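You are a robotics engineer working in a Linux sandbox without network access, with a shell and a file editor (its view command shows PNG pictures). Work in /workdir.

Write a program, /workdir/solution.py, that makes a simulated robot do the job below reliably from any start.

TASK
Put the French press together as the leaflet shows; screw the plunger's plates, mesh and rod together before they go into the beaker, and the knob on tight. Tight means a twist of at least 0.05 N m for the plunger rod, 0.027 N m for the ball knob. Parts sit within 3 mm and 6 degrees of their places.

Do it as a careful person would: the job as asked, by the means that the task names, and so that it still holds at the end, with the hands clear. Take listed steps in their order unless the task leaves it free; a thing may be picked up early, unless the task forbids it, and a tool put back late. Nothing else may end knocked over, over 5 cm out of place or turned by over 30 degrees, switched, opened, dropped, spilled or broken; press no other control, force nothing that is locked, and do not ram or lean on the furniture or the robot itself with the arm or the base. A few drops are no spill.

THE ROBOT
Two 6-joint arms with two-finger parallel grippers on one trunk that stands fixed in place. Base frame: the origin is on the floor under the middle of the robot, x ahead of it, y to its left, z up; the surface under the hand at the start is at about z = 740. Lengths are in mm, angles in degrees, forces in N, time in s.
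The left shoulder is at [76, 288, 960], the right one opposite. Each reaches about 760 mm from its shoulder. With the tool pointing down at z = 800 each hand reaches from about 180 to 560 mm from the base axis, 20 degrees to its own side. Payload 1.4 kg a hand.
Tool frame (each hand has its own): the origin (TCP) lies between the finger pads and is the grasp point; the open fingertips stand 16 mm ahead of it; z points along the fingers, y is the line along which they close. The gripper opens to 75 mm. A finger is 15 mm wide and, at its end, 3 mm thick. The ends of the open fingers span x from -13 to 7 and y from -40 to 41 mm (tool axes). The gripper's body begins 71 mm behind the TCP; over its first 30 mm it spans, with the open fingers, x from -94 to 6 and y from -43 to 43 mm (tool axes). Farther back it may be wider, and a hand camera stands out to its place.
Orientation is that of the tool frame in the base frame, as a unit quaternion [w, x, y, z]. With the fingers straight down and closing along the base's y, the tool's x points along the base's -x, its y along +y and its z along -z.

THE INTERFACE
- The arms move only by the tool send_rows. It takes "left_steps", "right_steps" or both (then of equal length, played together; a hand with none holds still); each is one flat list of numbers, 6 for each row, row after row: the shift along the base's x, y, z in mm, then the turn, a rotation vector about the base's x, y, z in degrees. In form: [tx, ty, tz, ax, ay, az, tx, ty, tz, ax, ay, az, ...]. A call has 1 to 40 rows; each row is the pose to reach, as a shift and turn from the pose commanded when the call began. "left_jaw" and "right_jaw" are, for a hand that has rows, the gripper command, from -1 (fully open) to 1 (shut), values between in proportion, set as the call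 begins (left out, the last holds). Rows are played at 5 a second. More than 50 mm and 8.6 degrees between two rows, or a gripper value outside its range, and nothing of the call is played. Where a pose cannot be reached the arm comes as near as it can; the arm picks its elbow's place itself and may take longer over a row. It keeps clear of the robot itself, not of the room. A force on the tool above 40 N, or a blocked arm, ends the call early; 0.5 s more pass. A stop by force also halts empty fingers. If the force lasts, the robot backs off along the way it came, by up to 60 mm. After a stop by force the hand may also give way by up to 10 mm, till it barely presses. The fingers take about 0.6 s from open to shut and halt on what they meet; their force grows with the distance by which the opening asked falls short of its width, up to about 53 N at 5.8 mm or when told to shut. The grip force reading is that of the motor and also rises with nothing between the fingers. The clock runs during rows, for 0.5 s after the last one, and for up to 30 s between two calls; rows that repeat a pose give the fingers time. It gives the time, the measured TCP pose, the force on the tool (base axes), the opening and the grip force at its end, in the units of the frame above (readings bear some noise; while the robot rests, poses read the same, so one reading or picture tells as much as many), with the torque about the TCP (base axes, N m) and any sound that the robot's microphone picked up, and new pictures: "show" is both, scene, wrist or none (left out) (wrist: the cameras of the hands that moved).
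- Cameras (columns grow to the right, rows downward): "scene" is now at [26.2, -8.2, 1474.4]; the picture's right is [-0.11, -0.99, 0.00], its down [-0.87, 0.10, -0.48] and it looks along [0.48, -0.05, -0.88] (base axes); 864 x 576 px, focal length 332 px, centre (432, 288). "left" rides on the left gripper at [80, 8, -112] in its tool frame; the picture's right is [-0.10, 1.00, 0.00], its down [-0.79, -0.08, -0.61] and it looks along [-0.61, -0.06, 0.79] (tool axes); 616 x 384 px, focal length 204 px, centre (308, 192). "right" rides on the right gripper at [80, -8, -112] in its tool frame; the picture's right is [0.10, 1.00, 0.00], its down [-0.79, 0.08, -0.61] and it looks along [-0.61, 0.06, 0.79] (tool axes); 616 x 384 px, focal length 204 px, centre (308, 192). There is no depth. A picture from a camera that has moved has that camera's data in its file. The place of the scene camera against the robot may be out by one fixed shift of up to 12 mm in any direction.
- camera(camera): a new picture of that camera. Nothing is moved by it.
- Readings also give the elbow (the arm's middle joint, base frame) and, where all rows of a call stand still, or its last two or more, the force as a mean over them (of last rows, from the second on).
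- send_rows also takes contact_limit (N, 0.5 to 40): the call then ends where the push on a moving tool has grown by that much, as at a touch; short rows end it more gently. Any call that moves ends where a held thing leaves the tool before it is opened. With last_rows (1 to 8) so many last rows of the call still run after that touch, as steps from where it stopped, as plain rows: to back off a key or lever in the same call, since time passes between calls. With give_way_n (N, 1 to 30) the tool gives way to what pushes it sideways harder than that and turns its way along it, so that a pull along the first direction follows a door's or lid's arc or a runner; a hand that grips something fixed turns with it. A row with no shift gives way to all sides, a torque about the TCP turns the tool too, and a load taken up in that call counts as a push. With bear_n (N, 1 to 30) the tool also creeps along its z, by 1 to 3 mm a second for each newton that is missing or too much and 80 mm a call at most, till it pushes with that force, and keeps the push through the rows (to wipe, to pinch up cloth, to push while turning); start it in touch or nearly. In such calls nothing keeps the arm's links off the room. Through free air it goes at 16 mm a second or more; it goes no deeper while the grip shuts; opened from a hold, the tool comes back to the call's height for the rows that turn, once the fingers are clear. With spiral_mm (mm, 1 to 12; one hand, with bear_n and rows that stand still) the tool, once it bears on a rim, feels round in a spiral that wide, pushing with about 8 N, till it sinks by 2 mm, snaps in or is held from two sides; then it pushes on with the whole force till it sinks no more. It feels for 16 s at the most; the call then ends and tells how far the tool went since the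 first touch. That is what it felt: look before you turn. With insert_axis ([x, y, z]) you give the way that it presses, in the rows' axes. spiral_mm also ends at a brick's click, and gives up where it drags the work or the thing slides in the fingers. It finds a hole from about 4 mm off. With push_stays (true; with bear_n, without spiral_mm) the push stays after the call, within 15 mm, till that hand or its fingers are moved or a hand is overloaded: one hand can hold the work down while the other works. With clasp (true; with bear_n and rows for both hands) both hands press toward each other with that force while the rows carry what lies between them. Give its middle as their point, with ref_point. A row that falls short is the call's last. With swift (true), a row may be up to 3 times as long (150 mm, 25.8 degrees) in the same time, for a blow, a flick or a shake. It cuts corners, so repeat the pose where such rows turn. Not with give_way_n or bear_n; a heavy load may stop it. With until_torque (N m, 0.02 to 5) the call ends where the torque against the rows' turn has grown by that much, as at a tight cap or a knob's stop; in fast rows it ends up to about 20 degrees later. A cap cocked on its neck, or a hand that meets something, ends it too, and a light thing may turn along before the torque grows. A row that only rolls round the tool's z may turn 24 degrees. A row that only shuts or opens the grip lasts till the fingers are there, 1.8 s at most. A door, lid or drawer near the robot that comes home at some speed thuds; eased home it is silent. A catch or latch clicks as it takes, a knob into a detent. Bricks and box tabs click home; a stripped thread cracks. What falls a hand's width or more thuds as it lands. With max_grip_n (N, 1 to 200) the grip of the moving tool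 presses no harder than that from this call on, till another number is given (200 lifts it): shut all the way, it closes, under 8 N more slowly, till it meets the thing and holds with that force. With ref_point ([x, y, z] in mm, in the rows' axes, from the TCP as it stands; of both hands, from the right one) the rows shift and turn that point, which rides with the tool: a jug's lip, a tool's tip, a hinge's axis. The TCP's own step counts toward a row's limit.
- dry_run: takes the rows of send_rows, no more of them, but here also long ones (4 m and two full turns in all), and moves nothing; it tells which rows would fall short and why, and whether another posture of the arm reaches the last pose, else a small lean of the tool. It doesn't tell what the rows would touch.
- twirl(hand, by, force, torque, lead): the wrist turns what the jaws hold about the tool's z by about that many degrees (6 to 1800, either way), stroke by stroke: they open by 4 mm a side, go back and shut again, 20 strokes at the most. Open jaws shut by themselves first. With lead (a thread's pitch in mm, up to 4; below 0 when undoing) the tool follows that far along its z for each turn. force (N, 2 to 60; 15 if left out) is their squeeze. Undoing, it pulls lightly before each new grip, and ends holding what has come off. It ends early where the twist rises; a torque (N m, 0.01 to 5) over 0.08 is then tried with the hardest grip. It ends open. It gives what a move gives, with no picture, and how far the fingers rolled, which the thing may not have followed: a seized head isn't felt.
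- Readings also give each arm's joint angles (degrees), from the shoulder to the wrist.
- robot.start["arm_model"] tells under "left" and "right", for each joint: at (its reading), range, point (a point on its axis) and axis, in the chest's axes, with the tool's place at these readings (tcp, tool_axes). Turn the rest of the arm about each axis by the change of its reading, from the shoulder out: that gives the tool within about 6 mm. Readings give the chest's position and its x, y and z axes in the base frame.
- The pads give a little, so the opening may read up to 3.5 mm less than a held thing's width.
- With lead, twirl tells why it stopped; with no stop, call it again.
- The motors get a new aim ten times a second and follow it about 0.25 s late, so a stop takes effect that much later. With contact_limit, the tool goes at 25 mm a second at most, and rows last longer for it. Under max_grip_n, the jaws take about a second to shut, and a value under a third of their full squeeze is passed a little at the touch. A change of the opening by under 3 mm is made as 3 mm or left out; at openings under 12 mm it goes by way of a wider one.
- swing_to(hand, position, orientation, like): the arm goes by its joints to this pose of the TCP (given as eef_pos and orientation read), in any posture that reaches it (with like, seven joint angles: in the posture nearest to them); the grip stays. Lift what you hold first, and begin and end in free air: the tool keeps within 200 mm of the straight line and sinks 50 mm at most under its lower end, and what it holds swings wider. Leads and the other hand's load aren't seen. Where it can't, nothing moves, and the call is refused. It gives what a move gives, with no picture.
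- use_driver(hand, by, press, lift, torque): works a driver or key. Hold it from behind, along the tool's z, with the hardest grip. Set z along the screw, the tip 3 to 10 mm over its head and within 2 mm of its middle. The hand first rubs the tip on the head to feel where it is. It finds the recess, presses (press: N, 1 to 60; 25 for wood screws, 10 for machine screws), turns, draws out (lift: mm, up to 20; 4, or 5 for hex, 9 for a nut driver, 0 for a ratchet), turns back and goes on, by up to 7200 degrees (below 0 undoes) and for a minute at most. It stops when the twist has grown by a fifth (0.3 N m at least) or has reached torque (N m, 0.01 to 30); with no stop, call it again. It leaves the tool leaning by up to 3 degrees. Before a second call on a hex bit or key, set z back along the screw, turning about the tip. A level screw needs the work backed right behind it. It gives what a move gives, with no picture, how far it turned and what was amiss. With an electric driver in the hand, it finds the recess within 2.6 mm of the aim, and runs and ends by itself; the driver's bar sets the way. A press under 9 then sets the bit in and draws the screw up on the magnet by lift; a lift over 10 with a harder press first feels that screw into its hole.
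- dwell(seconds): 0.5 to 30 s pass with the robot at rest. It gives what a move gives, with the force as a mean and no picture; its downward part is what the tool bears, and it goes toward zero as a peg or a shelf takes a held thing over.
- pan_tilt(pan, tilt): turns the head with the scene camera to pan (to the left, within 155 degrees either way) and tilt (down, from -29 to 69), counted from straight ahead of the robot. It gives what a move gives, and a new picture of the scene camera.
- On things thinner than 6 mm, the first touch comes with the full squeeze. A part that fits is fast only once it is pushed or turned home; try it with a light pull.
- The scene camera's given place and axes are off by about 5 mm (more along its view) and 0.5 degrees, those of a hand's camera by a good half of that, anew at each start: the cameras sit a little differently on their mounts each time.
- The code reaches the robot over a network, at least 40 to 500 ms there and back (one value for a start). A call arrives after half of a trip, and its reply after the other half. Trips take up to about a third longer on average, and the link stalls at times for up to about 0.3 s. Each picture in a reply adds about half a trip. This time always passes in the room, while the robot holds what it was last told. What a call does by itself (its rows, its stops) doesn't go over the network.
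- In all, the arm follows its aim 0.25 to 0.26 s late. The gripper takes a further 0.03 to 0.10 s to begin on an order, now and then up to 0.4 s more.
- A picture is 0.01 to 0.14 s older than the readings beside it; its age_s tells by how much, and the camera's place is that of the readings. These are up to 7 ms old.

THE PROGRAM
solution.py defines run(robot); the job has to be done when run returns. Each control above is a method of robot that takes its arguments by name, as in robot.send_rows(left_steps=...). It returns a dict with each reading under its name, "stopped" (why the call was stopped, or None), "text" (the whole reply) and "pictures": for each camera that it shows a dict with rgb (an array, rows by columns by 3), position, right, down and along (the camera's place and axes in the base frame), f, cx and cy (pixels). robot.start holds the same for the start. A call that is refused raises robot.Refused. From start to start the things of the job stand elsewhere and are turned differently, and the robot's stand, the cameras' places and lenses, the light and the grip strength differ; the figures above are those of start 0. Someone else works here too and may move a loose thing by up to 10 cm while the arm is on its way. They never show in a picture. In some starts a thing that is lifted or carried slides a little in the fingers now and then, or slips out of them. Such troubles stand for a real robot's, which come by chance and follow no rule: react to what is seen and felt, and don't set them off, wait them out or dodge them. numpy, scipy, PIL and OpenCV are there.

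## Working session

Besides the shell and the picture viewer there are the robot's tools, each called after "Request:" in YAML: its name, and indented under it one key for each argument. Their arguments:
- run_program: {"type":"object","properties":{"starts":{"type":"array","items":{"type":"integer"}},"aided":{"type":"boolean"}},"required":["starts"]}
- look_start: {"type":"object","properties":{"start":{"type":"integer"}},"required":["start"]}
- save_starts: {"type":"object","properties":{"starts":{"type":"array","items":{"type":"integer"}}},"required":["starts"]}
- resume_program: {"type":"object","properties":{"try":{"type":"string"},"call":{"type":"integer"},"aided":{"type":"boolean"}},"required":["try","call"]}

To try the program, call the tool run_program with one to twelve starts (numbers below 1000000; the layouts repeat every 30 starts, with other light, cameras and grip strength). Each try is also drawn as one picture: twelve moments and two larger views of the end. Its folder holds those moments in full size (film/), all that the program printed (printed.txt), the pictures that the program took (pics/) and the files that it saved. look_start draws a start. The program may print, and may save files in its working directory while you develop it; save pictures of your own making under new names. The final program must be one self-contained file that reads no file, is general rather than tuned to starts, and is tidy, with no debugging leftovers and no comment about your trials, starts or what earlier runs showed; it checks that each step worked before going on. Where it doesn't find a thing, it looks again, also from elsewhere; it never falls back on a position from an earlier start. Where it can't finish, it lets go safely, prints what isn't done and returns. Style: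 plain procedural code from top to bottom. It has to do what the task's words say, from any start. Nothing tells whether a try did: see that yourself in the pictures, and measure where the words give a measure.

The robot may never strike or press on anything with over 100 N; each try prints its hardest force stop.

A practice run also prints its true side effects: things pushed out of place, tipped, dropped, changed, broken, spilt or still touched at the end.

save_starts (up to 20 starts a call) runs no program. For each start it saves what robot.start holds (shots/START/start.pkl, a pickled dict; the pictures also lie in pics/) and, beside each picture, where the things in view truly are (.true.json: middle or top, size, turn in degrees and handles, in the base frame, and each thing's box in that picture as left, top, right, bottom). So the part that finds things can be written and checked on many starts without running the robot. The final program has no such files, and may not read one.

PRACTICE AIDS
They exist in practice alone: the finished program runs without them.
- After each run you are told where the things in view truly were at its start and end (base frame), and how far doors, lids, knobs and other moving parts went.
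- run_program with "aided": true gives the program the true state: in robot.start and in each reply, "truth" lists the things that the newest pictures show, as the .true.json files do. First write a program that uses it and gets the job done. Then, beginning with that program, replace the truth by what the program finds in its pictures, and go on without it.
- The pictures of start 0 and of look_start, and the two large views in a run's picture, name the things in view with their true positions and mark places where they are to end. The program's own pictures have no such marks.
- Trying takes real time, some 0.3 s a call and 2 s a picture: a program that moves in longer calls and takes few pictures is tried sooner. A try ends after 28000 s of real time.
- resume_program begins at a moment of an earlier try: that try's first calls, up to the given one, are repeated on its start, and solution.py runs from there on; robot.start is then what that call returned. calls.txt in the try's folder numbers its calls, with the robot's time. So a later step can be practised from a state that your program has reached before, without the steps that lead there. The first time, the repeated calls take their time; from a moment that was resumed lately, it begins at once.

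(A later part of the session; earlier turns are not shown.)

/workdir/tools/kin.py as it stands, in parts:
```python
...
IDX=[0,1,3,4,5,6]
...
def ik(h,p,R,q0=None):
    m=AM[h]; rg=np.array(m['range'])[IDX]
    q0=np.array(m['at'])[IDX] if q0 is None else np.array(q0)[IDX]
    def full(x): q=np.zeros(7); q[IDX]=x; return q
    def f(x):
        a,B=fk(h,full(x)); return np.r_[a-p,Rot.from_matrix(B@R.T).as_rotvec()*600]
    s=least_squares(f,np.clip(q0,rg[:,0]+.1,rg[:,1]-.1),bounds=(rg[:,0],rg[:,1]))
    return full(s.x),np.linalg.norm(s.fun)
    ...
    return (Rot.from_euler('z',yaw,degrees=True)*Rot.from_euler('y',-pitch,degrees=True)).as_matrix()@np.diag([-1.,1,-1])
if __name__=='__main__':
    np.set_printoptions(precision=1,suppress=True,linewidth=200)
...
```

Request:
run_program:
  starts: [26,25,23]
  aided: true

```text
start 26: the program ran to its end; ended at 240 s after 161 calls; force stops 0; side effects: none; picture: runs/006_start26/film.png
truly, at the start (base frame, mm): copper frame middle [451.0, -78.0, 789.0], turned 68.0 degrees; glass beaker middle [498.0, -353.0, 806.0], turned -90.0 degrees; bottom plate middle [405.0, 240.0, 759.0], turned -90.0 degrees; mesh disc middle [495.0, 240.0, 757.0], turned -90.0 degrees; spring plate middle [495.0, 150.0, 759.0], turned -90.0 degrees; strainer collar middle [498.0, -257.0, 756.0], turned -90.0 degrees; copper lid middle [402.0, -353.0, 757.0], turned -90.0 degrees; plunger rod middle [405.0, 150.0, 821.0], turned -90.0 degrees; ball knob middle [402.0, -257.0, 757.0], turned -90.0 degrees; red napkin middle [411.0, -626.0, 756.0], its own corners [[376.0, -599.0, 741.0], [423.0, -547.0, 752.0], [509.0, -595.0, 766.0], [349.0, -722.0, 741.0]], 32% lying open; blue tray middle [450.0,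 195.0, 752.0], turned -90.0 degrees; teal tray middle [450.0, -305.0, 747.0], turned -90.0 degrees
truly, at the end (base frame, mm): copper frame middle [451.0, -78.0, 789.0], turned 68.0 degrees; glass beaker middle [498.0, -353.0, 806.0], turned -90.0 degrees; bottom plate middle [405.0, 240.0, 759.0], turned -90.0 degrees; mesh disc middle [495.0, 240.0, 757.0], turned -90.0 degrees; spring plate middle [495.0, 150.0, 759.0], turned -90.0 degrees; strainer collar middle [498.0, -257.0, 756.0], turned -90.0 degrees; copper lid middle [402.0, -353.0, 757.0], turned -90.0 degrees; plunger rod middle [405.0, 150.0, 821.0], turned -90.0 degrees; ball knob middle [402.0, -257.0, 757.0], turned -90.0 degrees; red napkin middle [411.0, -626.0, 756.0], its own corners [[376.0, -599.0, 741.0], [423.0, -547.0, 752.0], [509.0, -595.0, 766.0], [349.0, -722.0, 741.0]], 32% lying open; teal tray middle [450.0, -305.0, 747.0], turned -90.0 degrees; blue tray middle [450.0, 195.0, 752.0], turned -90.0 degrees
None t 125.0
right goto [ 390. -305.  950.] err [-0.4 -0.5 -2.5] [ 0.1   0.5  -0.45] F [2.1, -0.6, 0.9] None t 127.3
right goto [ 390. -305.  950.] err [-0.1  0.3 -1.4] [0.09 0.33 0.45] F [3.8, 0.3, 1.4] None t 130.3
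right goto [ 390. -305.  950.] err [ 0.  -0.5 -0.7] [-0.04  0.25 -0.62] F [2.0, 0.7, 0.8] None t 134.5
right goto [ 390. -305.  950.] err [ 1.1  0.3 -1. ] [0.1  0.35 0.78] F [2.0, -0.4, 1.7] None t 140.0
right goto [ 390. -305.  950.] err [-1.  -2.   0.5] [ 0.   -0.11 -0.57] F [-2.0, 1.7, -2.7] None t 143.4
right goto [ 450. -305.  950.] err [-0.7 -1.4 -1.2] [-0.1   0.52 -0.13] F [1.9, -0.6, -0.5] None t 145.3
right goto [ 490. -305.  950.] err [-0.1 -0.1 -0.7] [-0.08  0.34 -0.14] F [2.5, -0.1, 1.1] None t 147.1
right goto [ 490. -305. 1020.] err [ 0.2 -0.8 -0.4] [-0.08 -0.02 -0.14] F [-3.2, -0.3, -1.5] None t 148.8
right goto [ 350. -305. 1000.] err [ 2.2 -2.2  0.1] [-0.02  0.02  0.23] F [0.8, 0.2, 0.1] None t 150.8
right goto [ 330. -305.  950.] err [-0.7  0.7  1.1] [ 0.12 -0.13  0.1 ] F [-4.3, -0.1, -1.9] None t 152.6
right goto [ 330. -405.  950.] err [-1.5 -1.2 -3.3] [-0.15  0.21  0.04] F [2.2, -0.8, 0.3] None t 154.7
right goto [ 330. -205.  950.] err [-0.6 -2.4 -0.3] [ 0.21 -0.15 -0.15] F [4.2, 1.1, 0.7] None t 157.1
right goto [ 330. -125.  950.] err [-0.7 -1.6 -1.5] [0.33 0.18 0.24] F [-1.0, -1.9, -0.5] None t 158.9
right goto [ 390. -185.  950.] err [-0.5  1.8 -0.8] [-0.16  0.34 -0.21] F [1.2, 1.6, 0.9] None t 162.0
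right goto [ 280. -305.  950.] err [-0.4  2.3 -2.3] [ 0.34 -0.11  0.46] F [1.4, 0.2, 1.5] None t 164.4
right goto [ 280. -305.  850.] err [2.  4.  0.2] [ 0.34 -0.46  0.11] F [0.7, -0.6, 1.1] None t 166.3
right goto [ 310. -305.  810.] err [1.9 0.9 1.3] [0.11 0.07 0.01] F [1.8, 0.8, -1.0] None t 168.1
!! None ["right hand out of reach, approached as far as the arm can: row 4 (row 4: the arm would meet the robot's body; short by 2.0 mm and 4.0 degrees)"]
right goto [ 320. -305.  800.] err [-0.4  0.7  1.2] [-0.25  4.    0.03] F [3.5, 0.2, -0.5] None t 169.8
!! None ["right hand out of reach, approached as far as the arm can: row 1 (row 1: the arm would meet the robot's body; short by 25.0 mm and 6.0 degrees)"]
right goto [ 280. -305.  950.] err [  39.5    0.9 -148.9] [ -0.23 -36.     0.12] F [2.1, 0.2, -1.2] None t 170.8
right goto [ 390. -305.  950.] err [-3.  -0.8  0.9] [ 0.34 -0.34  0.11] F [-3.9, 1.2, -1.8] None t 173.2
right goto [ 300 -450  990] err [-1.8 -2.  -1.5] [ 0.34  0.57 -0.23] F [-1.2, 0.7, -1.0] None t 239.6

start 25: the program ran to its end; ended at 268 s after 161 calls; force stops 0; side effects: none; picture: runs/006_start25/film.png
truly, at the start (base frame, mm): copper frame middle [427.0, -74.0, 789.0], turned 151.0 degrees; glass beaker middle [463.0, -334.0, 806.0], turned -90.0 degrees; bottom plate middle [355.0, 240.0, 759.0], turned -90.0 degrees; mesh disc middle [445.0, 240.0, 757.0], turned -90.0 degrees; spring plate middle [445.0, 150.0, 759.0], turned -90.0 degrees; strainer collar middle [463.0, -238.0, 756.0], turned -90.0 degrees; copper lid middle [367.0, -334.0, 757.0], turned -90.0 degrees; plunger rod middle [355.0, 150.0, 821.0], turned -90.0 degrees; ball knob middle [367.0, -238.0, 757.0], turned -90.0 degrees; teal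 tray middle [415.0, -286.0, 747.0], turned -90.0 degrees; blue tray middle [400.0, 195.0, 752.0], turned -90.0 degrees; leaflet middle [646.0, -67.0, 873.0], turned -92.0 degrees
truly, at the end (base frame, mm): copper frame middle [427.0, -74.0, 789.0], turned 151.0 degrees; glass beaker middle [463.0, -334.0, 806.0], turned -90.0 degrees; bottom plate middle [355.0, 240.0, 759.0], turned -90.0 degrees; mesh disc middle [445.0, 240.0, 757.0], turned -90.0 degrees; spring plate middle [445.0, 150.0, 759.0], turned -90.0 degrees; strainer collar middle [463.0, -238.0, 756.0], turned -90.0 degrees; copper lid middle [367.0, -334.0, 757.0], turned -90.0 degrees; plunger rod middle [355.0, 150.0, 821.0], turned -90.0 degrees; ball knob middle [367.0, -238.0, 757.0], turned -90.0 degrees; red napkin middle [361.0, -626.0, 756.0], its own corners [[326.0, -599.0, 741.0], [373.0, -547.0, 752.0], [459.0, -594.0, 766.0], [299.0, -721.0, 741.0]], 32% lying open; teal tray middle [415.0, -286.0, 747.0], turned -90.0 degrees; blue tray middle [400.0, 195.0, 752.0], turned -90.0 degrees
 1.1 -1.1] [ 0.69 -0.11  0.11] F [-0.9, -1.2, 0.0] None t 137.2
right goto [ 355. -286.  950.] err [-3.5 -0.1  0.4] [ 0.11  0.23 -0.11] F [-3.7, -0.8, -1.2] None t 139.5
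right goto [ 355. -286.  950.] err [-0.2 -0.7 -0.4] [ 0.08  0.14 -0.45] F [2.0, -0.4, 0.4] None t 141.9
right goto [ 355. -286.  950.] err [ 0.5  0.9 -0.2] [0.06 0.22 0.45] F [1.3, 0.4, 1.2] None t 145.2
right goto [ 355. -286.  950.] err [ 1.  -1.1 -1. ] [-0.04  0.25 -0.36] F [2.4, -0.1, 0.7] None t 149.7
right goto [ 355. -286.  950.] err [ 0.3  0.6 -0.9] [-0.06  0.32  0.52] F [1.9, 0.0, 1.4] None t 155.3
right goto [ 355. -286.  950.] err [ 0.2 -1.4 -0.5] [ 0.   -0.11 -0.46] F [-0.1, -0.6, -0.5] None t 159.0
right goto [ 415. -286.  950.] err [0.4 0.1 0. ] [ 0.14  0.18 -0.21] F [2.6, 0.4, 1.1] None t 161.1
right goto [ 455. -286.  950.] err [ 1.   0.  -0.8] [ 0.06  0.2  -0.22] F [1.4, 1.1, 1.0] None t 163.1
right goto [ 455. -286. 1020.] err [ 0.4 -1.2 -1.7] [ 0.03  0.45 -0.11] F [-1.4, 0.1, -1.8] None t 165.0
right goto [ 315. -286. 1000.] err [ 1.9 -2.2 -0.7] [-0.35 -0.21  0.08] F [4.4, -0.7, 2.4] None t 167.3
right goto [ 295. -286.  950.] err [-0.5 -1.5 -0.6] [-0.35 -0.36 -0.08] F [-2.9, 0.8, -0.6] None t 169.3
right goto [ 295. -386.  950.] err [ 0.   0.4 -0.5] [-0.27  0.19  0.04] F [1.9, 1.1, 0.5] None t 171.6
right goto [ 295. -186.  950.] err [-0.9 -1.5  1.8] [ 0.21 -0.15  0.08] F [-1.7, -0.4, -0.5] None t 174.3
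right goto [ 295. -106.  950.] err [-0.5 -1.6  1.5] [ 0.18  0.33 -0.25] F [-0.6, -0.4, -0.5] None t 176.3
right goto [ 355. -166.  950.] err [-0.4 -0.3 -1. ] [-0.3   0.07 -0.38] F [0.9, 1.3, 0.0] None t 179.6
right goto [ 245. -286.  950.] err [ 2.   0.7 -0.5] [ 0.   -0.46  0.46] F [-0.8, 0.3, 0.4] None t 182.3
right goto [ 245. -286.  850.] err [ 1.8 -0.7  2.4] [ 0.   -0.69  0.  ] F [-0.7, 0.1, 0.9] None t 184.3
right goto [ 275. -286.  810.] err [ 0.8 -0.4  1.8] [0.11 0.18 0.01] F [1.5, -0.7, -0.5] None t 186.4
!! None ["right hand out of reach, approached as far as the arm can: row 3 (row 3: the arm would meet the robot's body; short by 4.0 mm and 7.0 degrees)"]
right goto [ 285. -286.  800.] err [-4.6 -1.6  6. ] [ 0.19 13.65 -0.18] F [0.8, 1.0, 1.9] None t 188.1
right goto [ 245. -286.  950.] err [-1.1  2.1 -1.7] [-0.34 -0.34  0.23] F [1.7, -1.0, 0.6] None t 190.3
right goto [ 355. -286.  950.] err [-1.2  1.  -1. ] [-0.34 -0.8   0.11] F [-2.5, 1.1, 0.1] None t 192.4
right goto [ 300 -450  990] err [ 0.1  2.6 -1.7] [-0.57 -0.23  0.  ] F [-1.0, 0.9, -1.6] None t 267.4

start 23: the program ran to its end; ended at 218 s after 161 calls; force stops 0; side effects: none; picture: runs/006_start23/film.png
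truly, at the start (base frame, mm): copper frame middle [469.0, -3.0, 789.0], turned 134.0 degrees; glass beaker middle [516.0, -351.0, 806.0], turned -92.0 degrees; bottom plate middle [405.0, 240.0, 759.0], turned -90.0 degrees; mesh disc middle [495.0, 240.0, 757.0], turned -90.0 degrees; spring plate middle [495.0, 150.0, 759.0], turned -90.0 degrees; strainer collar middle [520.0, -255.0, 756.0], turned -92.0 degrees; copper lid middle [421.0, -347.0, 757.0], turned -92.0 degrees; plunger rod middle [405.0, 150.0, 821.0], turned -90.0 degrees; ball knob middle [424.0, -251.0, 757.0], turned -92.0 degrees; teal tray middle [470.0, -301.0, 747.0], turned -92.0 degrees; blue tray middle [450.0, 195.0, 752.0], turned -90.0 degrees; leaflet middle [726.0, -83.0, 873.0], turned -79.0 degrees
truly, at the end (base frame, mm): copper frame middle [469.0, -3.0, 789.0], turned 134.0 degrees; glass beaker middle [516.0, -351.0, 806.0], turned -92.0 degrees; bottom plate middle [405.0, 240.0, 759.0], turned -90.0 degrees; mesh disc middle [495.0, 240.0, 757.0], turned -90.0 degrees; spring plate middle [495.0, 150.0, 759.0], turned -90.0 degrees; strainer collar middle [520.0, -255.0, 756.0], turned -92.0 degrees; copper lid middle [421.0, -347.0, 757.0], turned -92.0 degrees; plunger rod middle [405.0, 150.0, 821.0], turned -90.0 degrees; ball knob middle [424.0, -251.0, 757.0], turned -92.0 degrees; red napkin middle [411.0, -626.0, 756.0], its own corners [[376.0, -599.0, 741.0], [423.0, -547.0, 752.0], [509.0, -595.0, 766.0], [349.0, -722.0, 741.0]], 32% lying open; teal tray middle [470.0, -301.0, 747.0], turned -92.0 degrees; blue tray middle [450.0, 195.0, 752.0], turned -90.0 degrees
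 0.0, -0.9] None t 49.3
left goto [390. 195. 950.] err [ 1.2  1.6 -0.1] [ 0.34 -0.57  0.11] F [-3.1, 1.4, -1.2] None t 51.0
left goto [300 450 990] err [0.2 0.5 2.3] [ 0.57 -0.46  0.23] F [-2.4, -1.8, -0.8] None t 110.5
right goto [ 410. -301.  950.] err [-1.2 -1.3 -0.4] [ 0.23 -0.11  0.23] F [-3.5, 0.0, -0.8] None t 112.5
right goto [ 410. -301.  950.] err [-0.1 -0.8 -2. ] [-0.01  0.47 -0.57] F [2.1, -0.2, 1.1] None t 114.6
right goto [ 410. -301.  950.] err [-0.3  0.7 -2.3] [-0.02  0.36  0.34] F [-0.8, 0.4, -0.6] None t 117.5
right goto [ 410. -301.  950.] err [-0.2 -0.3 -1.1] [-0.1   0.35 -0.52] F [2.5, 0.3, 0.3] None t 121.5
right goto [ 410. -301.  950.] err [-0.4  0.4 -0.4] [0.01 0.41 0.52] F [3.4, 0.6, 0.5] None t 126.8
right goto [ 410. -301.  950.] err [-0.6 -0.6  0.8] [ 0.   -0.23 -0.46] F [-0.2, -0.3, -0.2] None t 130.1
right goto [ 470. -301.  950.] err [-0.3 -1.3 -1.6] [-0.08  0.64 -0.24] F [2.1, 0.4, -0.1] None t 131.7
right goto [ 510. -301.  950.] err [ 0.1 -1.4 -0.8] [-0.05  0.45 -0.25] F [3.8, -0.9, 0.1] None t 133.4
right goto [ 510. -301. 1020.] err [-1.9 -1.  -0.6] [ 0.06  0.09 -0.22] F [-2.2, 0.1, -2.4] None t 134.8
right goto [ 370. -301. 1000.] err [ 1.6  0.2 -1.7] [ 0.01  0.02 -0.11] F [1.9, -0.5, 0.4] None t 136.7
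right goto [ 350. -301.  950.] err [-0.6  0.1  0.4] [-0.02 -0.13 -0.23] F [-2.4, -0.4, -0.8] None t 138.3
right goto [ 350. -401.  950.] err [-0.4  1.8 -0.3] [-0.27  0.19 -0.08] F [0.6, -0.1, 0.2] None t 140.2
right goto [ 350. -201.  950.] err [-2.2 -2.3 -0.5] [0.13 0.09 0.19] F [-2.6, -1.2, -1.0] None t 142.5
right goto [ 350. -121.  950.] err [-2.5 -0.9  1.7] [0.1  0.24 0.33] F [-2.0, -1.3, -0.1] None t 144.1
right goto [ 410. -181.  950.] err [ 0.  -0.3 -1. ] [-0.11  0.23 -0.33] F [1.5, 0.6, 1.3] None t 147.0
right goto [ 300. -301.  950.] err [0.  0.9 0.8] [ 0.23 -0.11  0.34] F [1.4, -0.3, -0.1] None t 149.2
right goto [ 300. -301.  850.] err [ 1.  -0.7  2.1] [ 0.11 -0.34  0.  ] F [1.1, 0.1, 1.4] None t 150.9
right goto [ 330. -301.  810.] err [ 1.3 -1.7  1.1] [-0.13  0.3   0.1 ] F [1.9, 0.4, -0.7] None t 152.5
right goto [ 340. -301.  800.] err [ 0.6 -0.8  0. ] [0.   0.12 0.  ] F [1.6, -0.1, 0.2] None t 154.4
right goto [ 300. -301.  950.] err [-1.4 -1.1 -0.2] [ 0.   -0.11 -0.11] F [-4.2, 0.5, -1.6] None t 156.7
right goto [ 410. -301.  950.] err [-1.8  0.4  0.6] [ 0.   -0.34  0.  ] F [-3.6, -0.5, -0.9] None t 158.3
right goto [ 300 -450  990] err [ 0.6 -0.5 -0.9] [-0.46  0.   -0.23] F [2.3, 0.3, 0.2] None t 217.5
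```

```bash
cd /workdir; cat > /tmp/a.py <<'E'
import sys;sys.path.insert(0,'tools')
from kin import *
np.set_printoptions(precision=2,suppress=True,linewidth=200)
L=pickle.load(open('runs/006_start26/log.pkl','rb'))['log']
for i,e in enumerate(L[22:80]):
    h=e['h'];r=e['r'];q=r[h+'_joint angles'];p=np.array(r[h+'_eef_pos']);Q=r[h+'_orientation']
    R=Rot.from_quat([Q[1],Q[2],Q[3],Q[0]]).as_matrix()
    qc,_=ik(h,e['cmd'][0],e['cmd'][1],q); qm,_=ik(h,p,R,q)
    if i==0:p0=e['cmd'][0]
    if i%2==0 or i<20: print(e['cmd'][0]-p0,p-p0,(qm-qc)[IDX],r[h+'_contact_force'])
E
python3 /tmp/a.py
```

```text
[0. 0. 0.] [0.1 1.1 0.7] [ 0.07 -0.97  1.08 -1.01  0.61  0.4 ] [-3.9, -0.1, -0.6]
[1. 0. 0.] [2.2 0.5 0.1] [ 0.07 -0.35  0.37 -0.59  0.52  0.41] [-2.8, -0.3, -0.9]
[2. 0. 0.] [3.  0.6 0.6] [ 0.06 -0.4   0.34 -0.5   0.52  0.4 ] [-1.0, 0.2, -1.5]
[3. 0. 0.] [4.3 0.2 0.2] [ 0.1  -0.31  0.29 -0.55  0.52  0.44] [-2.3, 0.6, -1.7]
[4. 0. 0.] [4.4 0.2 0.3] [ 0.14 -0.52  0.57 -0.63  0.52  0.48] [-2.2, 0.4, 0.0]
[5. 0. 0.] [4.4 0.2 0.3] [ 0.18 -0.75  0.92 -0.74  0.52  0.52] [-3.0, 0.0, -0.9]
[6. 0. 0.] [6.7 0.3 0.2] [ 0.11 -0.45  0.51 -0.63  0.52  0.45] [-2.1, 0.6, -0.6]
[5. 0. 0.] [6.7 0.  0.2] [ 0.12 -0.2   0.14 -0.5   0.52  0.46] [0.4, -0.6, -0.4]
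[4. 0. 0.] [6.7 0.  0.1] [ 0.08  0.03 -0.19 -0.41  0.52  0.42] [1.5, -0.5, -0.3]
[3. 0. 0.] [ 5.5  0.  -0.5] [ 0.12  0.25 -0.33 -0.23  0.57  0.34] [1.5, -1.5, 0.7]
[2. 0. 0.] [ 3.7  0.3 -2.3] [ 0.11  0.42 -0.12 -0.26  0.58  0.34] [1.5, -0.4, 0.4]
[1. 0. 0.] [ 2.7  0.7 -1.6] [ 0.06  0.39 -0.23 -0.12  0.58  0.29] [2.1, -1.0, 1.1]
[0. 0. 0.] [ 2.4  0.6 -0.9] [ 0.04  0.55 -0.63  0.12  0.58  0.27] [2.4, -0.7, 0.1]
[-1.  0.  0.] [ 0.5  1.2 -1.1] [-0.01  0.31 -0.22 -0.04  0.58  0.22] [1.5, 0.1, 0.6]
[-2.  0.  0.] [-0.6  1.2 -1.4] [-0.    0.29 -0.12 -0.12  0.58  0.23] [2.1, -1.1, 1.0]
[-3.  0.  0.] [-1.4  0.8 -1.4] [ 0.05  0.36 -0.22 -0.09  0.58  0.28] [3.1, -0.2, 0.8]
[-4.  0.  0.] [-1.4  0.8 -1.4] [ 0.01  0.59 -0.55  0.01  0.58  0.24] [1.4, -0.8, 1.3]
[-2.  0.  0.] [-1.3  1.2 -1.4] [ 0.03  0.13  0.11 -0.2   0.58  0.26] [1.4, -0.1, 0.2]
[0. 0. 0.] [0.2 0.8 0. ] [ 0.1  -0.33  0.41 -0.39  0.57  0.32] [-1.5, 1.4, -0.1]
[2. 0. 0.] [ 1.6  0.3 -0.3] [ 0.19 -0.44  0.64 -0.51  0.57  0.42] [-2.5, 1.2, -1.0]
[2. 1. 0.] [2.6 0.9 0.1] [ 0.21 -0.3   0.33 -0.45  0.6   0.55] [-0.9, 0.9, -1.2]
[2. 3. 0.] [2.9 1.7 0.1] [ 0.37 -0.16  0.12 -0.38  0.6   0.71] [-0.4, 0.0, 1.1]
[2. 5. 0.] [ 3.2  4.3 -0.1] [ 0.26 -0.02 -0.02 -0.28  0.56  0.6 ] [-0.2, -0.6, -0.4]
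[2. 5. 0.] [ 3.2  4.5 -0.1] [ 0.23 -0.03 -0.01 -0.28  0.56  0.57] [-0.6, -0.3, 0.4]
[2. 3. 0.] [ 2.7  3.7 -0.1] [ 0.09 -0.22  0.26 -0.37  0.56  0.32] [-1.0, 0.4, -0.1]
[2. 1. 0.] [ 3.6  2.7 -0.4] [-0.09 -0.07  0.12 -0.37  0.56  0.14] [-2.3, 0.9, -1.7]
[ 2. -1.  0.] [4.3 0.3 0.6] [-0.03 -0.11 -0.09 -0.34  0.63  0.19] [3.9, 0.0, 1.3]
[ 2. -3.  0.] [ 3.5 -1.   0. ] [-0.13 -0.12  0.09 -0.29  0.57  0.1 ] [-2.0, 1.1, -1.4]
[ 2. -2.  0.] [ 3.7 -1.4  0.1] [ 0.07 -0.09  0.02 -0.35  0.6   0.41] [0.1, -0.4, 0.2]
[2. 2. 0.] [ 2.4  1.8 -1.1] [ 0.19 -0.    0.22 -0.31  0.5   0.53] [1.6, -0.4, 1.2]
[2. 2. 2.] [ 2.1  2.3 -1.2] [ 0.16  0.05  0.64 -0.64  0.58  0.51] [0.9, -0.8, -0.1]
[2. 2. 4.] [2.2 2.4 1.4] [ 0.11 -0.09  0.68 -0.69  0.5   0.46] [4.6, -2.7, 0.3]
[2. 2. 6.] [3.  2.5 3.3] [ 0.07  0.09  0.45 -0.63  0.5   0.41] [0.4, -0.2, -0.9]
[2. 2. 4.] [3.1 2.4 3.4] [ 0.08  0.12 -0.07 -0.14  0.5   0.42] [0.2, -1.1, 0.0]
[2. 2. 2.] [2.8 2.8 1.2] [ 0.03  0.02  0.11 -0.23  0.5   0.38] [1.2, -1.0, 1.7]
[2. 2. 0.] [2.9 2.7 0.5] [ 0.06 -0.07 -0.07 -0.07  0.53  0.4 ] [1.4, -0.1, 0.4]
[ 2.  2. -2.] [ 3.7  2.4 -1.1] [ 0.08  0.02 -0.31 -0.03  0.56  0.42] [0.7, -0.5, 0.9]
[ 2.  2. -4.] [ 2.7  2.3 -3.5] [ 0.12  0.03 -0.19  0.07  0.5   0.35] [-0.8, 0.4, 0.5]
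[2. 2. 0.] [4.3 1.9 0.2] [ 0.15  0.09 -0.28 -0.24  0.6   0.38] [-1.4, 0.0, -1.0]
```

```bash
cd /workdir && P=runs/006_start26/pics; ls $P | grep png | tr '\n' ' ' | cut -c1-600; python3 - <<'E'
import pickle,cv2,numpy as np
L=pickle.load(open('/workdir/runs/006_start26/log.pkl','rb'))['log']
P=[e for e in L if e['pics']]
a=P[18]['pics']['left']['rgb'][::-1,::-1,::-1]; b=P[17+21]['pics']['right']['rgb'][::-1,::-1,::-1]
cv2.imwrite('/workdir/view/a.png',cv2.resize(np.vstack([a[60:300],b[60:300]]),None,fx=3,fy=3,interpolation=cv2.INTER_CUBIC))
E
```

```text
000_left.png 000_right.png 000_scene.png 003_scene.png 004_left.png 005_left.png 006_left.png 008_left.png 009_left.png 011_left.png 012_left.png 014_left.png 015_left.png 016_left.png 018_left.png 019_left.png 020_left.png 022_left.png 023_left.png 024_left.png 026_left.png 027_left.png 028_left.png 030_left.png 031_left.png 102_right.png 103_right.png 104_right.png 106_right.png 107_right.png 109_right.png 110_right.png 111_right.png 112_right.png 114_right.png 115_right.png 116_right.png 117_right.png 119_right.png 120_right.png 121_right.png 122_right.png 124_right.png 125_right.png 126_ri
```

View /workdir/view/a.png

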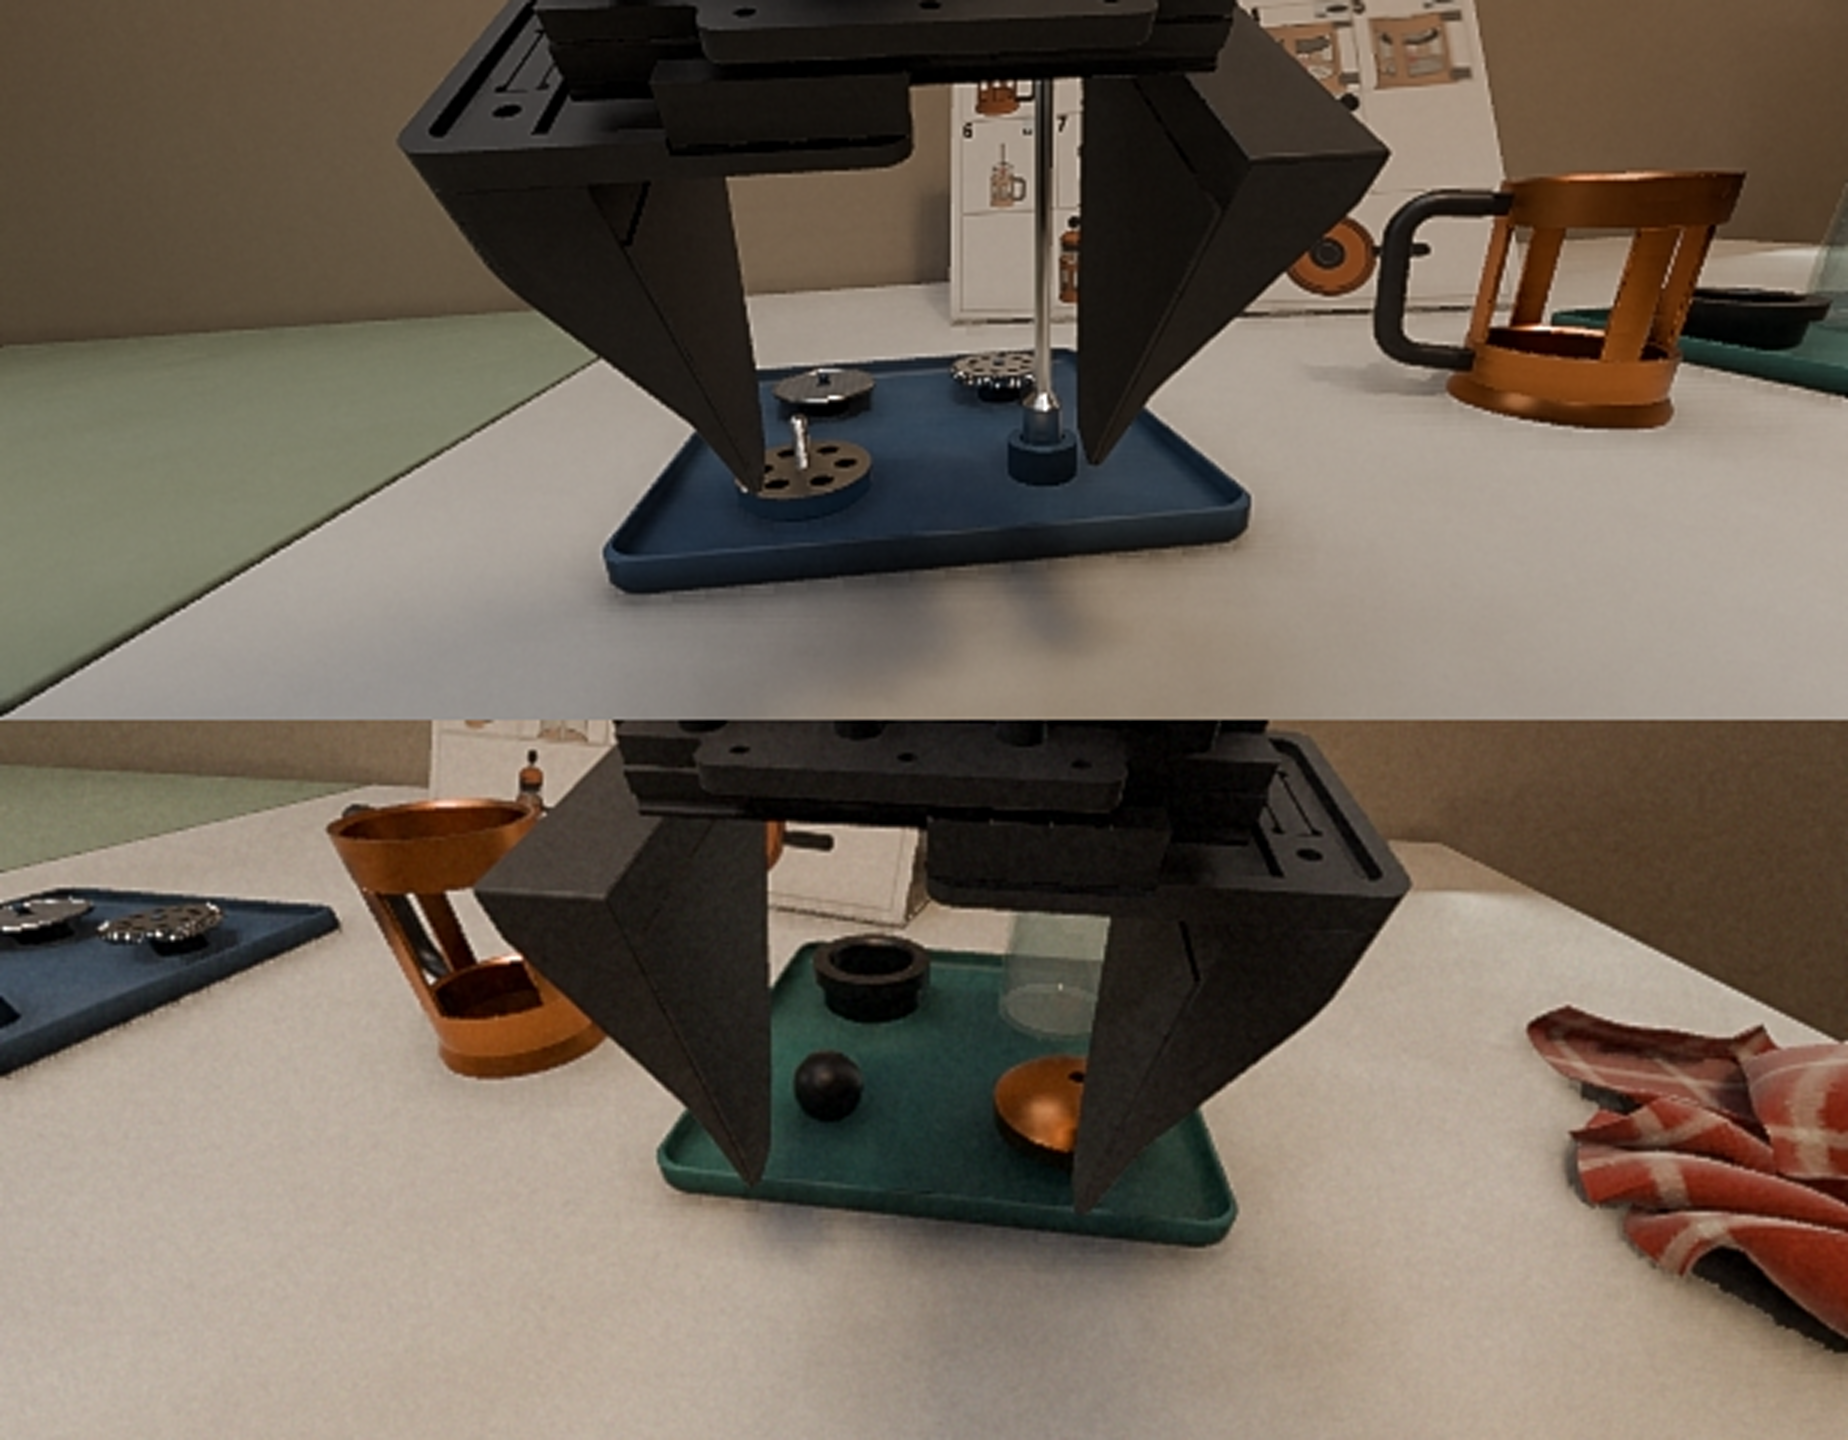

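```bash
cd /workdir && cat > tools/trayfit.py <<'E'
import sys;sys.path.insert(0,'/workdir/tools')
from kin import *
import cv2
from scipy.ndimage import map_coordinates
np.set_printoptions(precision=2,suppress=True,linewidth=200)
def camR(p): return np.array([p['right'],p['down'],p['along']])
def outline(cr=10,half=100):
    a=np.radians(np.linspace(0,90,6)); c=np.c_[np.cos(a),np.sin(a)]*cr+half-cr
    pts=[]
    for k in range(4):
        pts.append(c); c=np.c_[-c[:,1],c[:,0]]
    pts=np.vstack(pts)
    return np.vstack([np.c_[pts,np.full(len(pts),z)] for z in (0,14)])
def edgepts(rgb,kind):
    im=cv2.GaussianBlur(rgb.astype(np.float32),(0,0),1.0)
    r,g,b=im[...,0],im[...,1],im[...,2]
    m=((b-r)/(b+r+10)>0.08)&(b>g) if kind=='blue' else ((g-r)/(g+r+10)>0.1)&(g>b)
    m=cv2.morphologyEx(m.astype(np.uint8),cv2.MORPH_OPEN,np.ones((3,3)))
    n,lab,st,_=cv2.connectedComponentsWithStats(m)
    k=1+np.argmax(st[1:,4]); m=(lab==k).astype(np.uint8)
    c=max(cv2.findContours(m,cv2.RETR_EXTERNAL,cv2.CHAIN_APPROX_NONE)[0],key=len)[:,0].astype(float)
    t=np.roll(c,-3,0)-np.roll(c,3,0); t/=np.linalg.norm(t,axis=1)[:,None]+1e-9
    nn=np.c_[-t[:,1],t[:,0]]
    if np.mean(np.sum(nn*(c-c.mean(0)),1))<0: nn=-nn
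    s=np.arange(-4,7.01,.25)
    P=c[:,None]+nn[:,None]*s[None,:,None]
    red=cv2.GaussianBlur(rgb[...,0].astype(np.float32),(0,0),0.7)
    v=map_coordinates(red,[P[...,1],P[...,0]],order=1,mode='nearest')
    d=v[:,4:]-v[:,:-4]; ss=s[2:-2]
    w=np.clip(d-0.5*d.max(1,keepdims=True),0,None); pos=(w*ss).sum(1)/(w.sum(1)+1e-9)
    ok=(v[:,-8:].min(1)>90)&(d.max(1)>15)&(c[:,0]>8)&(c[:,1]>8)&(c[:,0]<rgb.shape[1]-8)&(c[:,1]<rgb.shape[0]-8)
    return (c+nn*pos[:,None])[ok]
def resid(x,p,W,E,k1=0,fs=1,off=0.5):
    R=camR(p)@Rot.from_rotvec(x[3:],degrees=True).as_matrix().T
    X=(W-(p['position']+x[:3]))@R.T
    uv=X[:,:2]/X[:,2:]
    h=uv[cv2.convexHull(uv.astype(np.float32),returnPoints=False)[:,0]]
    t=np.roll(h,-1,0)-h; n=np.c_[t[:,1],-t[:,0]]/np.linalg.norm(t,axis=1)[:,None]
    e=(E+off-[p['cx'],p['cy']])/(p['f']*fs); e=e*(1+k1*(e**2).sum(1))[:,None]
    return (e@n.T-(h*n).sum(1)).max(1)*p['f']
def world(t,cr=10):
    return outline(cr)@Rot.from_euler('z',t['yaw'],degrees=True).as_matrix().T+[t['centre'][0],t['centre'][1],740]
def fit(p,t,kind,**k):
    E=edgepts(p['rgb'],kind); W=world(t); x=np.zeros(6)
    for sc in (10,2,.5):
        s=least_squares(resid,x,args=(p,W,E),kwargs=k,loss='cauchy',f_scale=sc,diff_step=None,x_scale=[3,3,3,1,1,1]); x=s.x
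    r=resid(x,p,W,E,**k)
    return x,E,r
if __name__=='__main__':
    out={}
    for run in sys.argv[1:]:
        D=pickle.load(open(run+'/log.pkl','rb')); out[run]=[]
        for e in D['log']:
            if not e['pics']: continue
            h=e['h'];p=e['pics'][h]; kind='blue' if h=='left' else 'teal'
            x,E,r=fit(p,D['T'][kind+' tray'],kind)
            tcp=np.array(e['r'][h+'_eef_pos']); dt=p['position']+x[:3]+Rot.from_rotvec(x[3:],degrees=True).apply(tcp-p['position'])-tcp
            if run==sys.argv[1]: print(h[0],np.array(e['r'][h+'_joint angles'])[IDX].round(0),'dtcp',dt.round(1),'rot',x[3:],len(E),'%.2f %.2f'%(np.median(abs(r)),np.mean(abs(r)<1)))
            out[run].append(dict(h=h,q=e['r'][h+'_joint angles'],x=x,E=E,p=p,t=D['T'][kind+' tray'],r=e['r'],cmd=e['cmd']))
    pickle.dump(out,open('/tmp/cal.pkl','wb'))
E
time python3 tools/trayfit.py runs/006_start26 runs/006_start25 runs/006_start23
```

```text
l [15. 25. 80. 74. 90. 15.] dtcp [1.3 2.3 0.2] rot [ 0.91 -0.56  0.74] 421 0.07 0.97
l [13. 24. 82. 74. 90. 43.] dtcp [ 1.5  3.4 -0.8] rot [ 1.08 -0.38  0.56] 479 0.07 0.90
l [ 19.  26.  79.  75.  90. -11.] dtcp [ 1.9  1.2 -0.6] rot [ 0.95 -0.43  1.  ] 391 0.06 0.98
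l [11. 18. 91. 72. 90. 80.] dtcp [ 0.1  6.1 -1.4] rot [ 1.04 -0.12  0.62] 432 0.07 1.00
l [ 23.  24.  83.  74.  90. -47.] dtcp [-0.1 -0.6 -1. ] rot [ 0.92 -0.38  0.93] 521 0.11 0.93
l [16. 26. 79. 75. 90. 15.] dtcp [ 1.9  1.6 -0.6] rot [ 0.94 -0.37  0.59] 423 0.08 0.99
l [15. 26. 79. 61. 94. 15.] dtcp [ 1.   1.2 -0.5] rot [ 0.64 -0.51  0.8 ] 448 0.10 0.75
l [15. 21. 89. 41. 98. 14.] dtcp [-1.6  1.1 -0.4] rot [ 0.66 -1.29  1.29] 305 0.13 0.85
l [15. 21. 73. 57. 98. 13.] dtcp [-30.9  -9.   -6.1] rot [ 2.08 -7.04  2.12] 203 0.16 0.87
l [18.  9. 89. 72. 94. 18.] dtcp [-0.2  3.6 -0.2] rot [ 0.81 -0.77  1.02] 435 0.07 0.95
l [17. 22. 88. 80. 87. 17.] dtcp [ 0.6  1.2 -1.9] rot [ 1.25 -1.09  0.55] 281 0.07 0.97
l [  4.   9. 101.  70.  90. -16.] dtcp [-1.1 -0.1  0.4] rot [ 1.   -0.47  0.77] 299 0.04 1.00
l [31. 21. 87. 72. 90. 51.] dtcp [ 0.7  3.8 -1.2] rot [ 1.18 -1.11  0.9 ] 333 0.06 0.95
l [45. 26. 78. 72. 99. 74.] dtcp [1.  0.7 0.3] rot [ 1.34 -0.92  0.96] 272 0.05 1.00
l [35. 15. 95. 46. 92.  5.] dtcp [-5.9 -2.2 -8.1] rot [ 1.   -2.81  1.2 ] 344 0.08 0.80
l [ 22.   4. 108.  68.  90.  21.] dtcp [-1.9  1.9 -2.6] rot [ 1.17 -1.26  0.69] 271 0.07 0.95
l [ 22.  10. 124.  46.  90.  22.] dtcp [ 74.3  47.1 189.4] rot [-2.52 33.61 -0.77] 168 0.12 0.68
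l [ 23.   9. 135.  22.  96.  22.] dtcp [  5.2 -93.1  66.4] rot [10.04 13.17 17.1 ] 197 0.66 0.58
l [ 27.   2. 152.  -4. 104.  23.] dtcp [ 1.6  4.6 -0.7] rot [-0.14 -0.49  1.31] 220 0.15 0.69
l [ 22.   2. 109.  68.  90.  22.] dtcp [-2.3  1.9 -2.4] rot [ 1.14 -1.26  0.7 ] 273 0.07 0.92
l [16. 25. 80. 74. 91. 16.] dtcp [ 1.9  1.8 -0.8] rot [ 0.95 -0.58  0.65] 439 0.08 0.97
r [-1. 22. 85. 72. 90. -1.] dtcp [-0.7 -2.2  3.4] rot [0.51 0.81 1.06] 370 0.08 1.00
r [  2.  22.  86.  73.  90. -27.] dtcp [-0.2  1.   3.6] rot [-0.17  0.75  1.03] 347 0.11 0.95
r [-4. 22. 85. 73. 90. 25.] dtcp [-1.7 -1.3  3.2] rot [0.44 1.03 1.43] 373 0.06 0.99
r [  6.  17.  92.  71.  90. -64.] dtcp [1.7 1.7 3.2] rot [0.02 1.36 1.09] 392 0.11 0.98
r [-8. 18. 91. 71. 90. 62.] dtcp [-3.1 -1.   3.2] rot [0.61 1.17 1.44] 400 0.07 0.99
r [-1. 22. 84. 73. 90. -0.] dtcp [-0.1 -1.2  3.4] rot [0.44 0.88 1.11] 376 0.07 1.00
r [-1. 22. 84. 59. 90. -1.] dtcp [-96.6 -41.4  -9.7] rot [ 10.05 -13.27  -5.8 ] 373 1.88 0.41
r [-1. 17. 94. 39. 90. -0.] dtcp [ 30.8   7.5 -35.8] rot [1.27 3.11 2.1 ] 155 0.06 1.00
r [-1. 17. 78. 55. 90. -1.] dtcp [ 32.    5.  -43.9] rot [1.55 3.12 2.16] 115 0.07 0.99
r [-1.  5. 94. 71. 90. -2.] dtcp [-4.  -0.4  2.9] rot [0.17 0.64 1.39] 338 0.07 0.99
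r [-1. 18. 92. 79. 90. -1.] dtcp [-0.4 -1.6  4.1] rot [0.51 0.32 0.94] 279 0.08 0.88
r [-16.  12.  99.  69.  90. -36.] dtcp [-1.8  1.5  4.3] rot [0.63 0.53 1.26] 202 0.06 1.00
r [ 14.  11. 100.  69.  90.  34.] dtcp [-4.2 -3.   2.8] rot [-0.22  0.59  1.34] 298 0.06 0.93
r [30. 11. 99. 66. 98. 60.] dtcp [-4.5 -2.   3.1] rot [-0.98  0.99  1.13] 264 0.07 0.86
r [ 19.   4. 108.  44.  85. -10.] dtcp [ 34.2   2.8 -30.4] rot [-0.53  1.7   1.61] 184 0.05 0.98
r [ -1.  -1. 113.  68.  90.  -1.] dtcp [-4.5  0.4  2.3] rot [0.23 0.19 1.29] 265 0.07 0.89
r [ -0.   6. 129.  44.  90.  -0.] dtcp [ 71.2  92.6 234.2] rot [-21.52  34.04  -5.79] 143 0.14 0.60
r [ -1.   5. 140.  20.  90.  -1.] dtcp [-5.1  3.4  2.9] rot [-0.98  1.03  0.48] 154 0.10 0.88
r [ -1.  -4. 161. -13.  90.  -1.] dtcp [-3.8 -2.6 -1.6] rot [-0.14  0.98  1.3 ] 183 0.13 0.80
r [ -1.  -4. 161. -13.  90.  -1.] dtcp [-4.2 -2.  -1.6] rot [-0.43  0.82  1.17] 252 0.12 0.78
r [-1. 22. 85. 73. 90. -1.] dtcp [-0.6  0.   3.7] rot [0.21 0.77 1.31] 379 0.07 1.00
real	0m5.447s
user	0m5.098s
sys	0m0.582s
```

```bash
cd /workdir && python3 - <<'E'
import sys;sys.path.insert(0,'tools')
from trayfit import *
C=pickle.load(open('/tmp/cal.pkl','rb'))
for run in list(C)[1:]:
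    print(run)
    for i,e in enumerate(C[run]):
        if i%21 not in (0,1,2,3,4,5,9,10,11,12,13,15,20): continue
        h=e['h'];p=e['p'];x=e['x']
        tcp=np.array(e['r'][h+'_eef_pos']); dt=p['position']+x[:3]+Rot.from_rotvec(x[3:],degrees=True).apply(tcp-p['position'])-tcp
        print(h[0],np.array(e['q'])[IDX].round(0),dt.round(1),x[3:].round(1))
E
```

```text
runs/006_start25
l [18. 15. 94. 71. 90. 18.] [-3.  -5.4  4.2] [-0.7 -5.9 -0.9]
l [15. 13. 97. 70. 90. 44.] [-3.1 -5.9  4.6] [-0.4 -5.9 -1.2]
l [22. 15. 94. 71. 90. -8.] [-2.6 -7.9  4.1] [-0.7 -5.9 -0.7]
l [ 12.   7. 104.  69.  90.  82.] [-2.3 -4.6  6.9] [-0.3 -5.8 -1.1]
l [ 26.  13.  97.  70.  90. -43.] [-2.6 -9.6  5.6] [-1.2 -5.8 -0.8]
l [18. 15. 94. 71. 90. 18.] [-3.2 -6.8  4. ] [-0.6 -5.9 -1.1]
l [ 22.  -1. 100.  71.  94.  22.] [-5.5 -7.2  7.9] [-0.9 -6.1 -0.6]
l [ 20.  11. 101.  77.  87.  20.] [-4.5 -7.4 -0.3] [-0.9 -6.4 -1.3]
l [  4.  -2. 113.  69.  90. -15.] [-4.2 -1.6  4.2] [ 0.8 -6.1 -1. ]
l [36. 11. 99. 70. 90. 56.] [ -7.9 -12.3   5.4] [-2.4 -5.7 -0.9]
l [ 50.  19.  88.  71. 100.  80.] [-11.  -22.6   9.4] [-3.1 -4.5 -0.8]
l [ 26.  -6. 118.  69.  90.  26.] [-7.3 -9.1  2.1] [-1.4 -6.3 -1. ]
l [18. 15. 94. 70. 90. 18.] [-3.6 -6.5  4.2] [-0.7 -6.  -1.1]
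r [ 2. 14. 95. 71. 90.  2.] [-2.9 -1.5  8.9] [-2.4  2.4  0.9]
r [  6.  14.  96.  70.  90. -24.] [-3.8 -2.1  9.9] [-2.9  2.2  0.8]
r [-1. 14. 96. 70. 90. 28.] [-2.6  0.8  7.8] [-1.9  2.6  1.3]
r [ 10.  10. 100.  70.  90. -60.] [-1.2 -5.   9.9] [-3.   2.2  0.9]
r [ -5.   9. 102.  70.  90.  65.] [-0.3  2.3  6.1] [-1.9  3.   1.3]
r [ 2. 15. 94. 70. 90.  2.] [-2.8 -3.1  9. ] [-2.   2.4  0.9]
r [  3.  -3. 102.  70.  91.   2.] [-6.6 -3.4  6.4] [-2.3  2.3  0.5]
r [  2.  11. 102.  77.  90.   3.] [-2.  -1.9 10.7] [-2.4  1.9  1.5]
r [-14.   3. 108.  69.  90. -34.] [-8.3 26.1 19.9] [-6.7  2.9 -0.4]
r [ 19.   4. 106.  69.  90.  39.] [-2.9 -4.3  7.9] [-3.2  1.2  1. ]
r [ 37.   7. 102.  67.  99.  67.] [-1.8 -2.7  7.5] [-4.   0.5  0.8]
r [  4.  -9. 120.  69.  90.   3.] [-7.1 -1.6  7.4] [-2.7  1.7  1. ]
r [ 3. 14. 96. 70. 90.  3.] [-3.1  0.6  8.8] [-2.6  2.3  1.1]
runs/006_start23
l [16. 26. 80. 75. 90. 16.] [ 2.6 -0.6  0.8] [-0.2 -3.8  1.6]
l [13. 24. 83. 74. 90. 42.] [1.5 0.6 0.8] [ 0.2 -3.8  1.4]
l [ 19.  26.  79.  74.  90. -11.] [ 2.2 -2.8  0.9] [-0.3 -3.9  1.7]
l [11. 18. 91. 71. 90. 80.] [-0.1  2.9  2. ] [ 0.3 -3.7  1.4]
l [ 23.  23.  84.  73.  90. -47.] [ 0.9 -5.3  1.8] [-0.6 -3.7  1.7]
l [16. 26. 79. 75. 90. 15.] [ 2.7 -1.7  0.8] [-0.2 -3.8  1.4]
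l [19.  8. 90. 72. 94. 18.] [ 0.4 -1.3  4.2] [-0.5 -4.1  1.8]
l [17. 22. 88. 80. 87. 17.] [ 0.1 -2.2 -3.3] [ 0.2 -4.5  1.3]
l [  4.   9. 102.  69.  90. -16.] [0.4 1.  2. ] [ 0.6 -4.   1.5]
l [32. 20. 88. 72. 90. 51.] [-1.7 -3.6  1.1] [-0.8 -4.   1.6]
l [44. 26. 78. 73. 99. 74.] [ -2.6 -10.7   5.1] [-1.5 -3.2  1.7]
l [ 22.   3. 108.  69.  90.  21.] [-2.3 -2.7 -0.7] [-0.3 -4.6  1.5]
l [16. 26. 80. 74. 90. 16.] [ 2.8 -1.4  0.7] [-0.  -3.9  1.4]
r [-0. 27. 78. 75. 90. -1.] [-2.3 -4.   3.3] [ 1.6 -0.   1.4]
r [  3.  27.  79.  75.  90. -26.] [-1.  -1.7  2.8] [ 1.1 -0.2  1.2]
r [-3. 26. 79. 75. 90. 26.] [-3.6 -2.7  4.1] [1.9 0.1 1.6]
r [  6.  22.  86.  73.  90. -63.] [1.7 0.1 1.8] [ 1.3 -0.   1.3]
r [-6. 22. 86. 73. 90. 63.] [-5.6  1.7  4.7] [1.8 0.2 1.6]
r [-0. 27. 77. 75. 90.  0.] [-2.6 -3.8  3.2] [ 1.6 -0.   1.2]
r [-0.  9. 90. 71. 90.  0.] [-5.2 -2.1  3.2] [ 1.  -0.1  1.6]
r [-0. 23. 86. 81. 90.  0.] [-2.  -1.7  3.6] [ 1.5 -0.5  1.1]
r [-14.  16.  94.  71.  90. -34.] [-1.8 -0.6  2.6] [ 1.4 -0.7  1.5]
r [14. 15. 94. 71. 90. 34.] [-6.8 -3.3  3.9] [1.3 0.1 1.4]
r [30. 15. 93. 67. 98. 59.] [-9.3 -1.   5.1] [0.6 1.1 1.6]
r [ -0.   3. 108.  69.  90.  -0.] [-6.2  0.3  2.4] [ 1.1 -0.5  1.4]
r [-0. 27. 78. 75. 90. -0.] [-2.2 -4.2  3.2] [ 1.6 -0.   1.3]
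```

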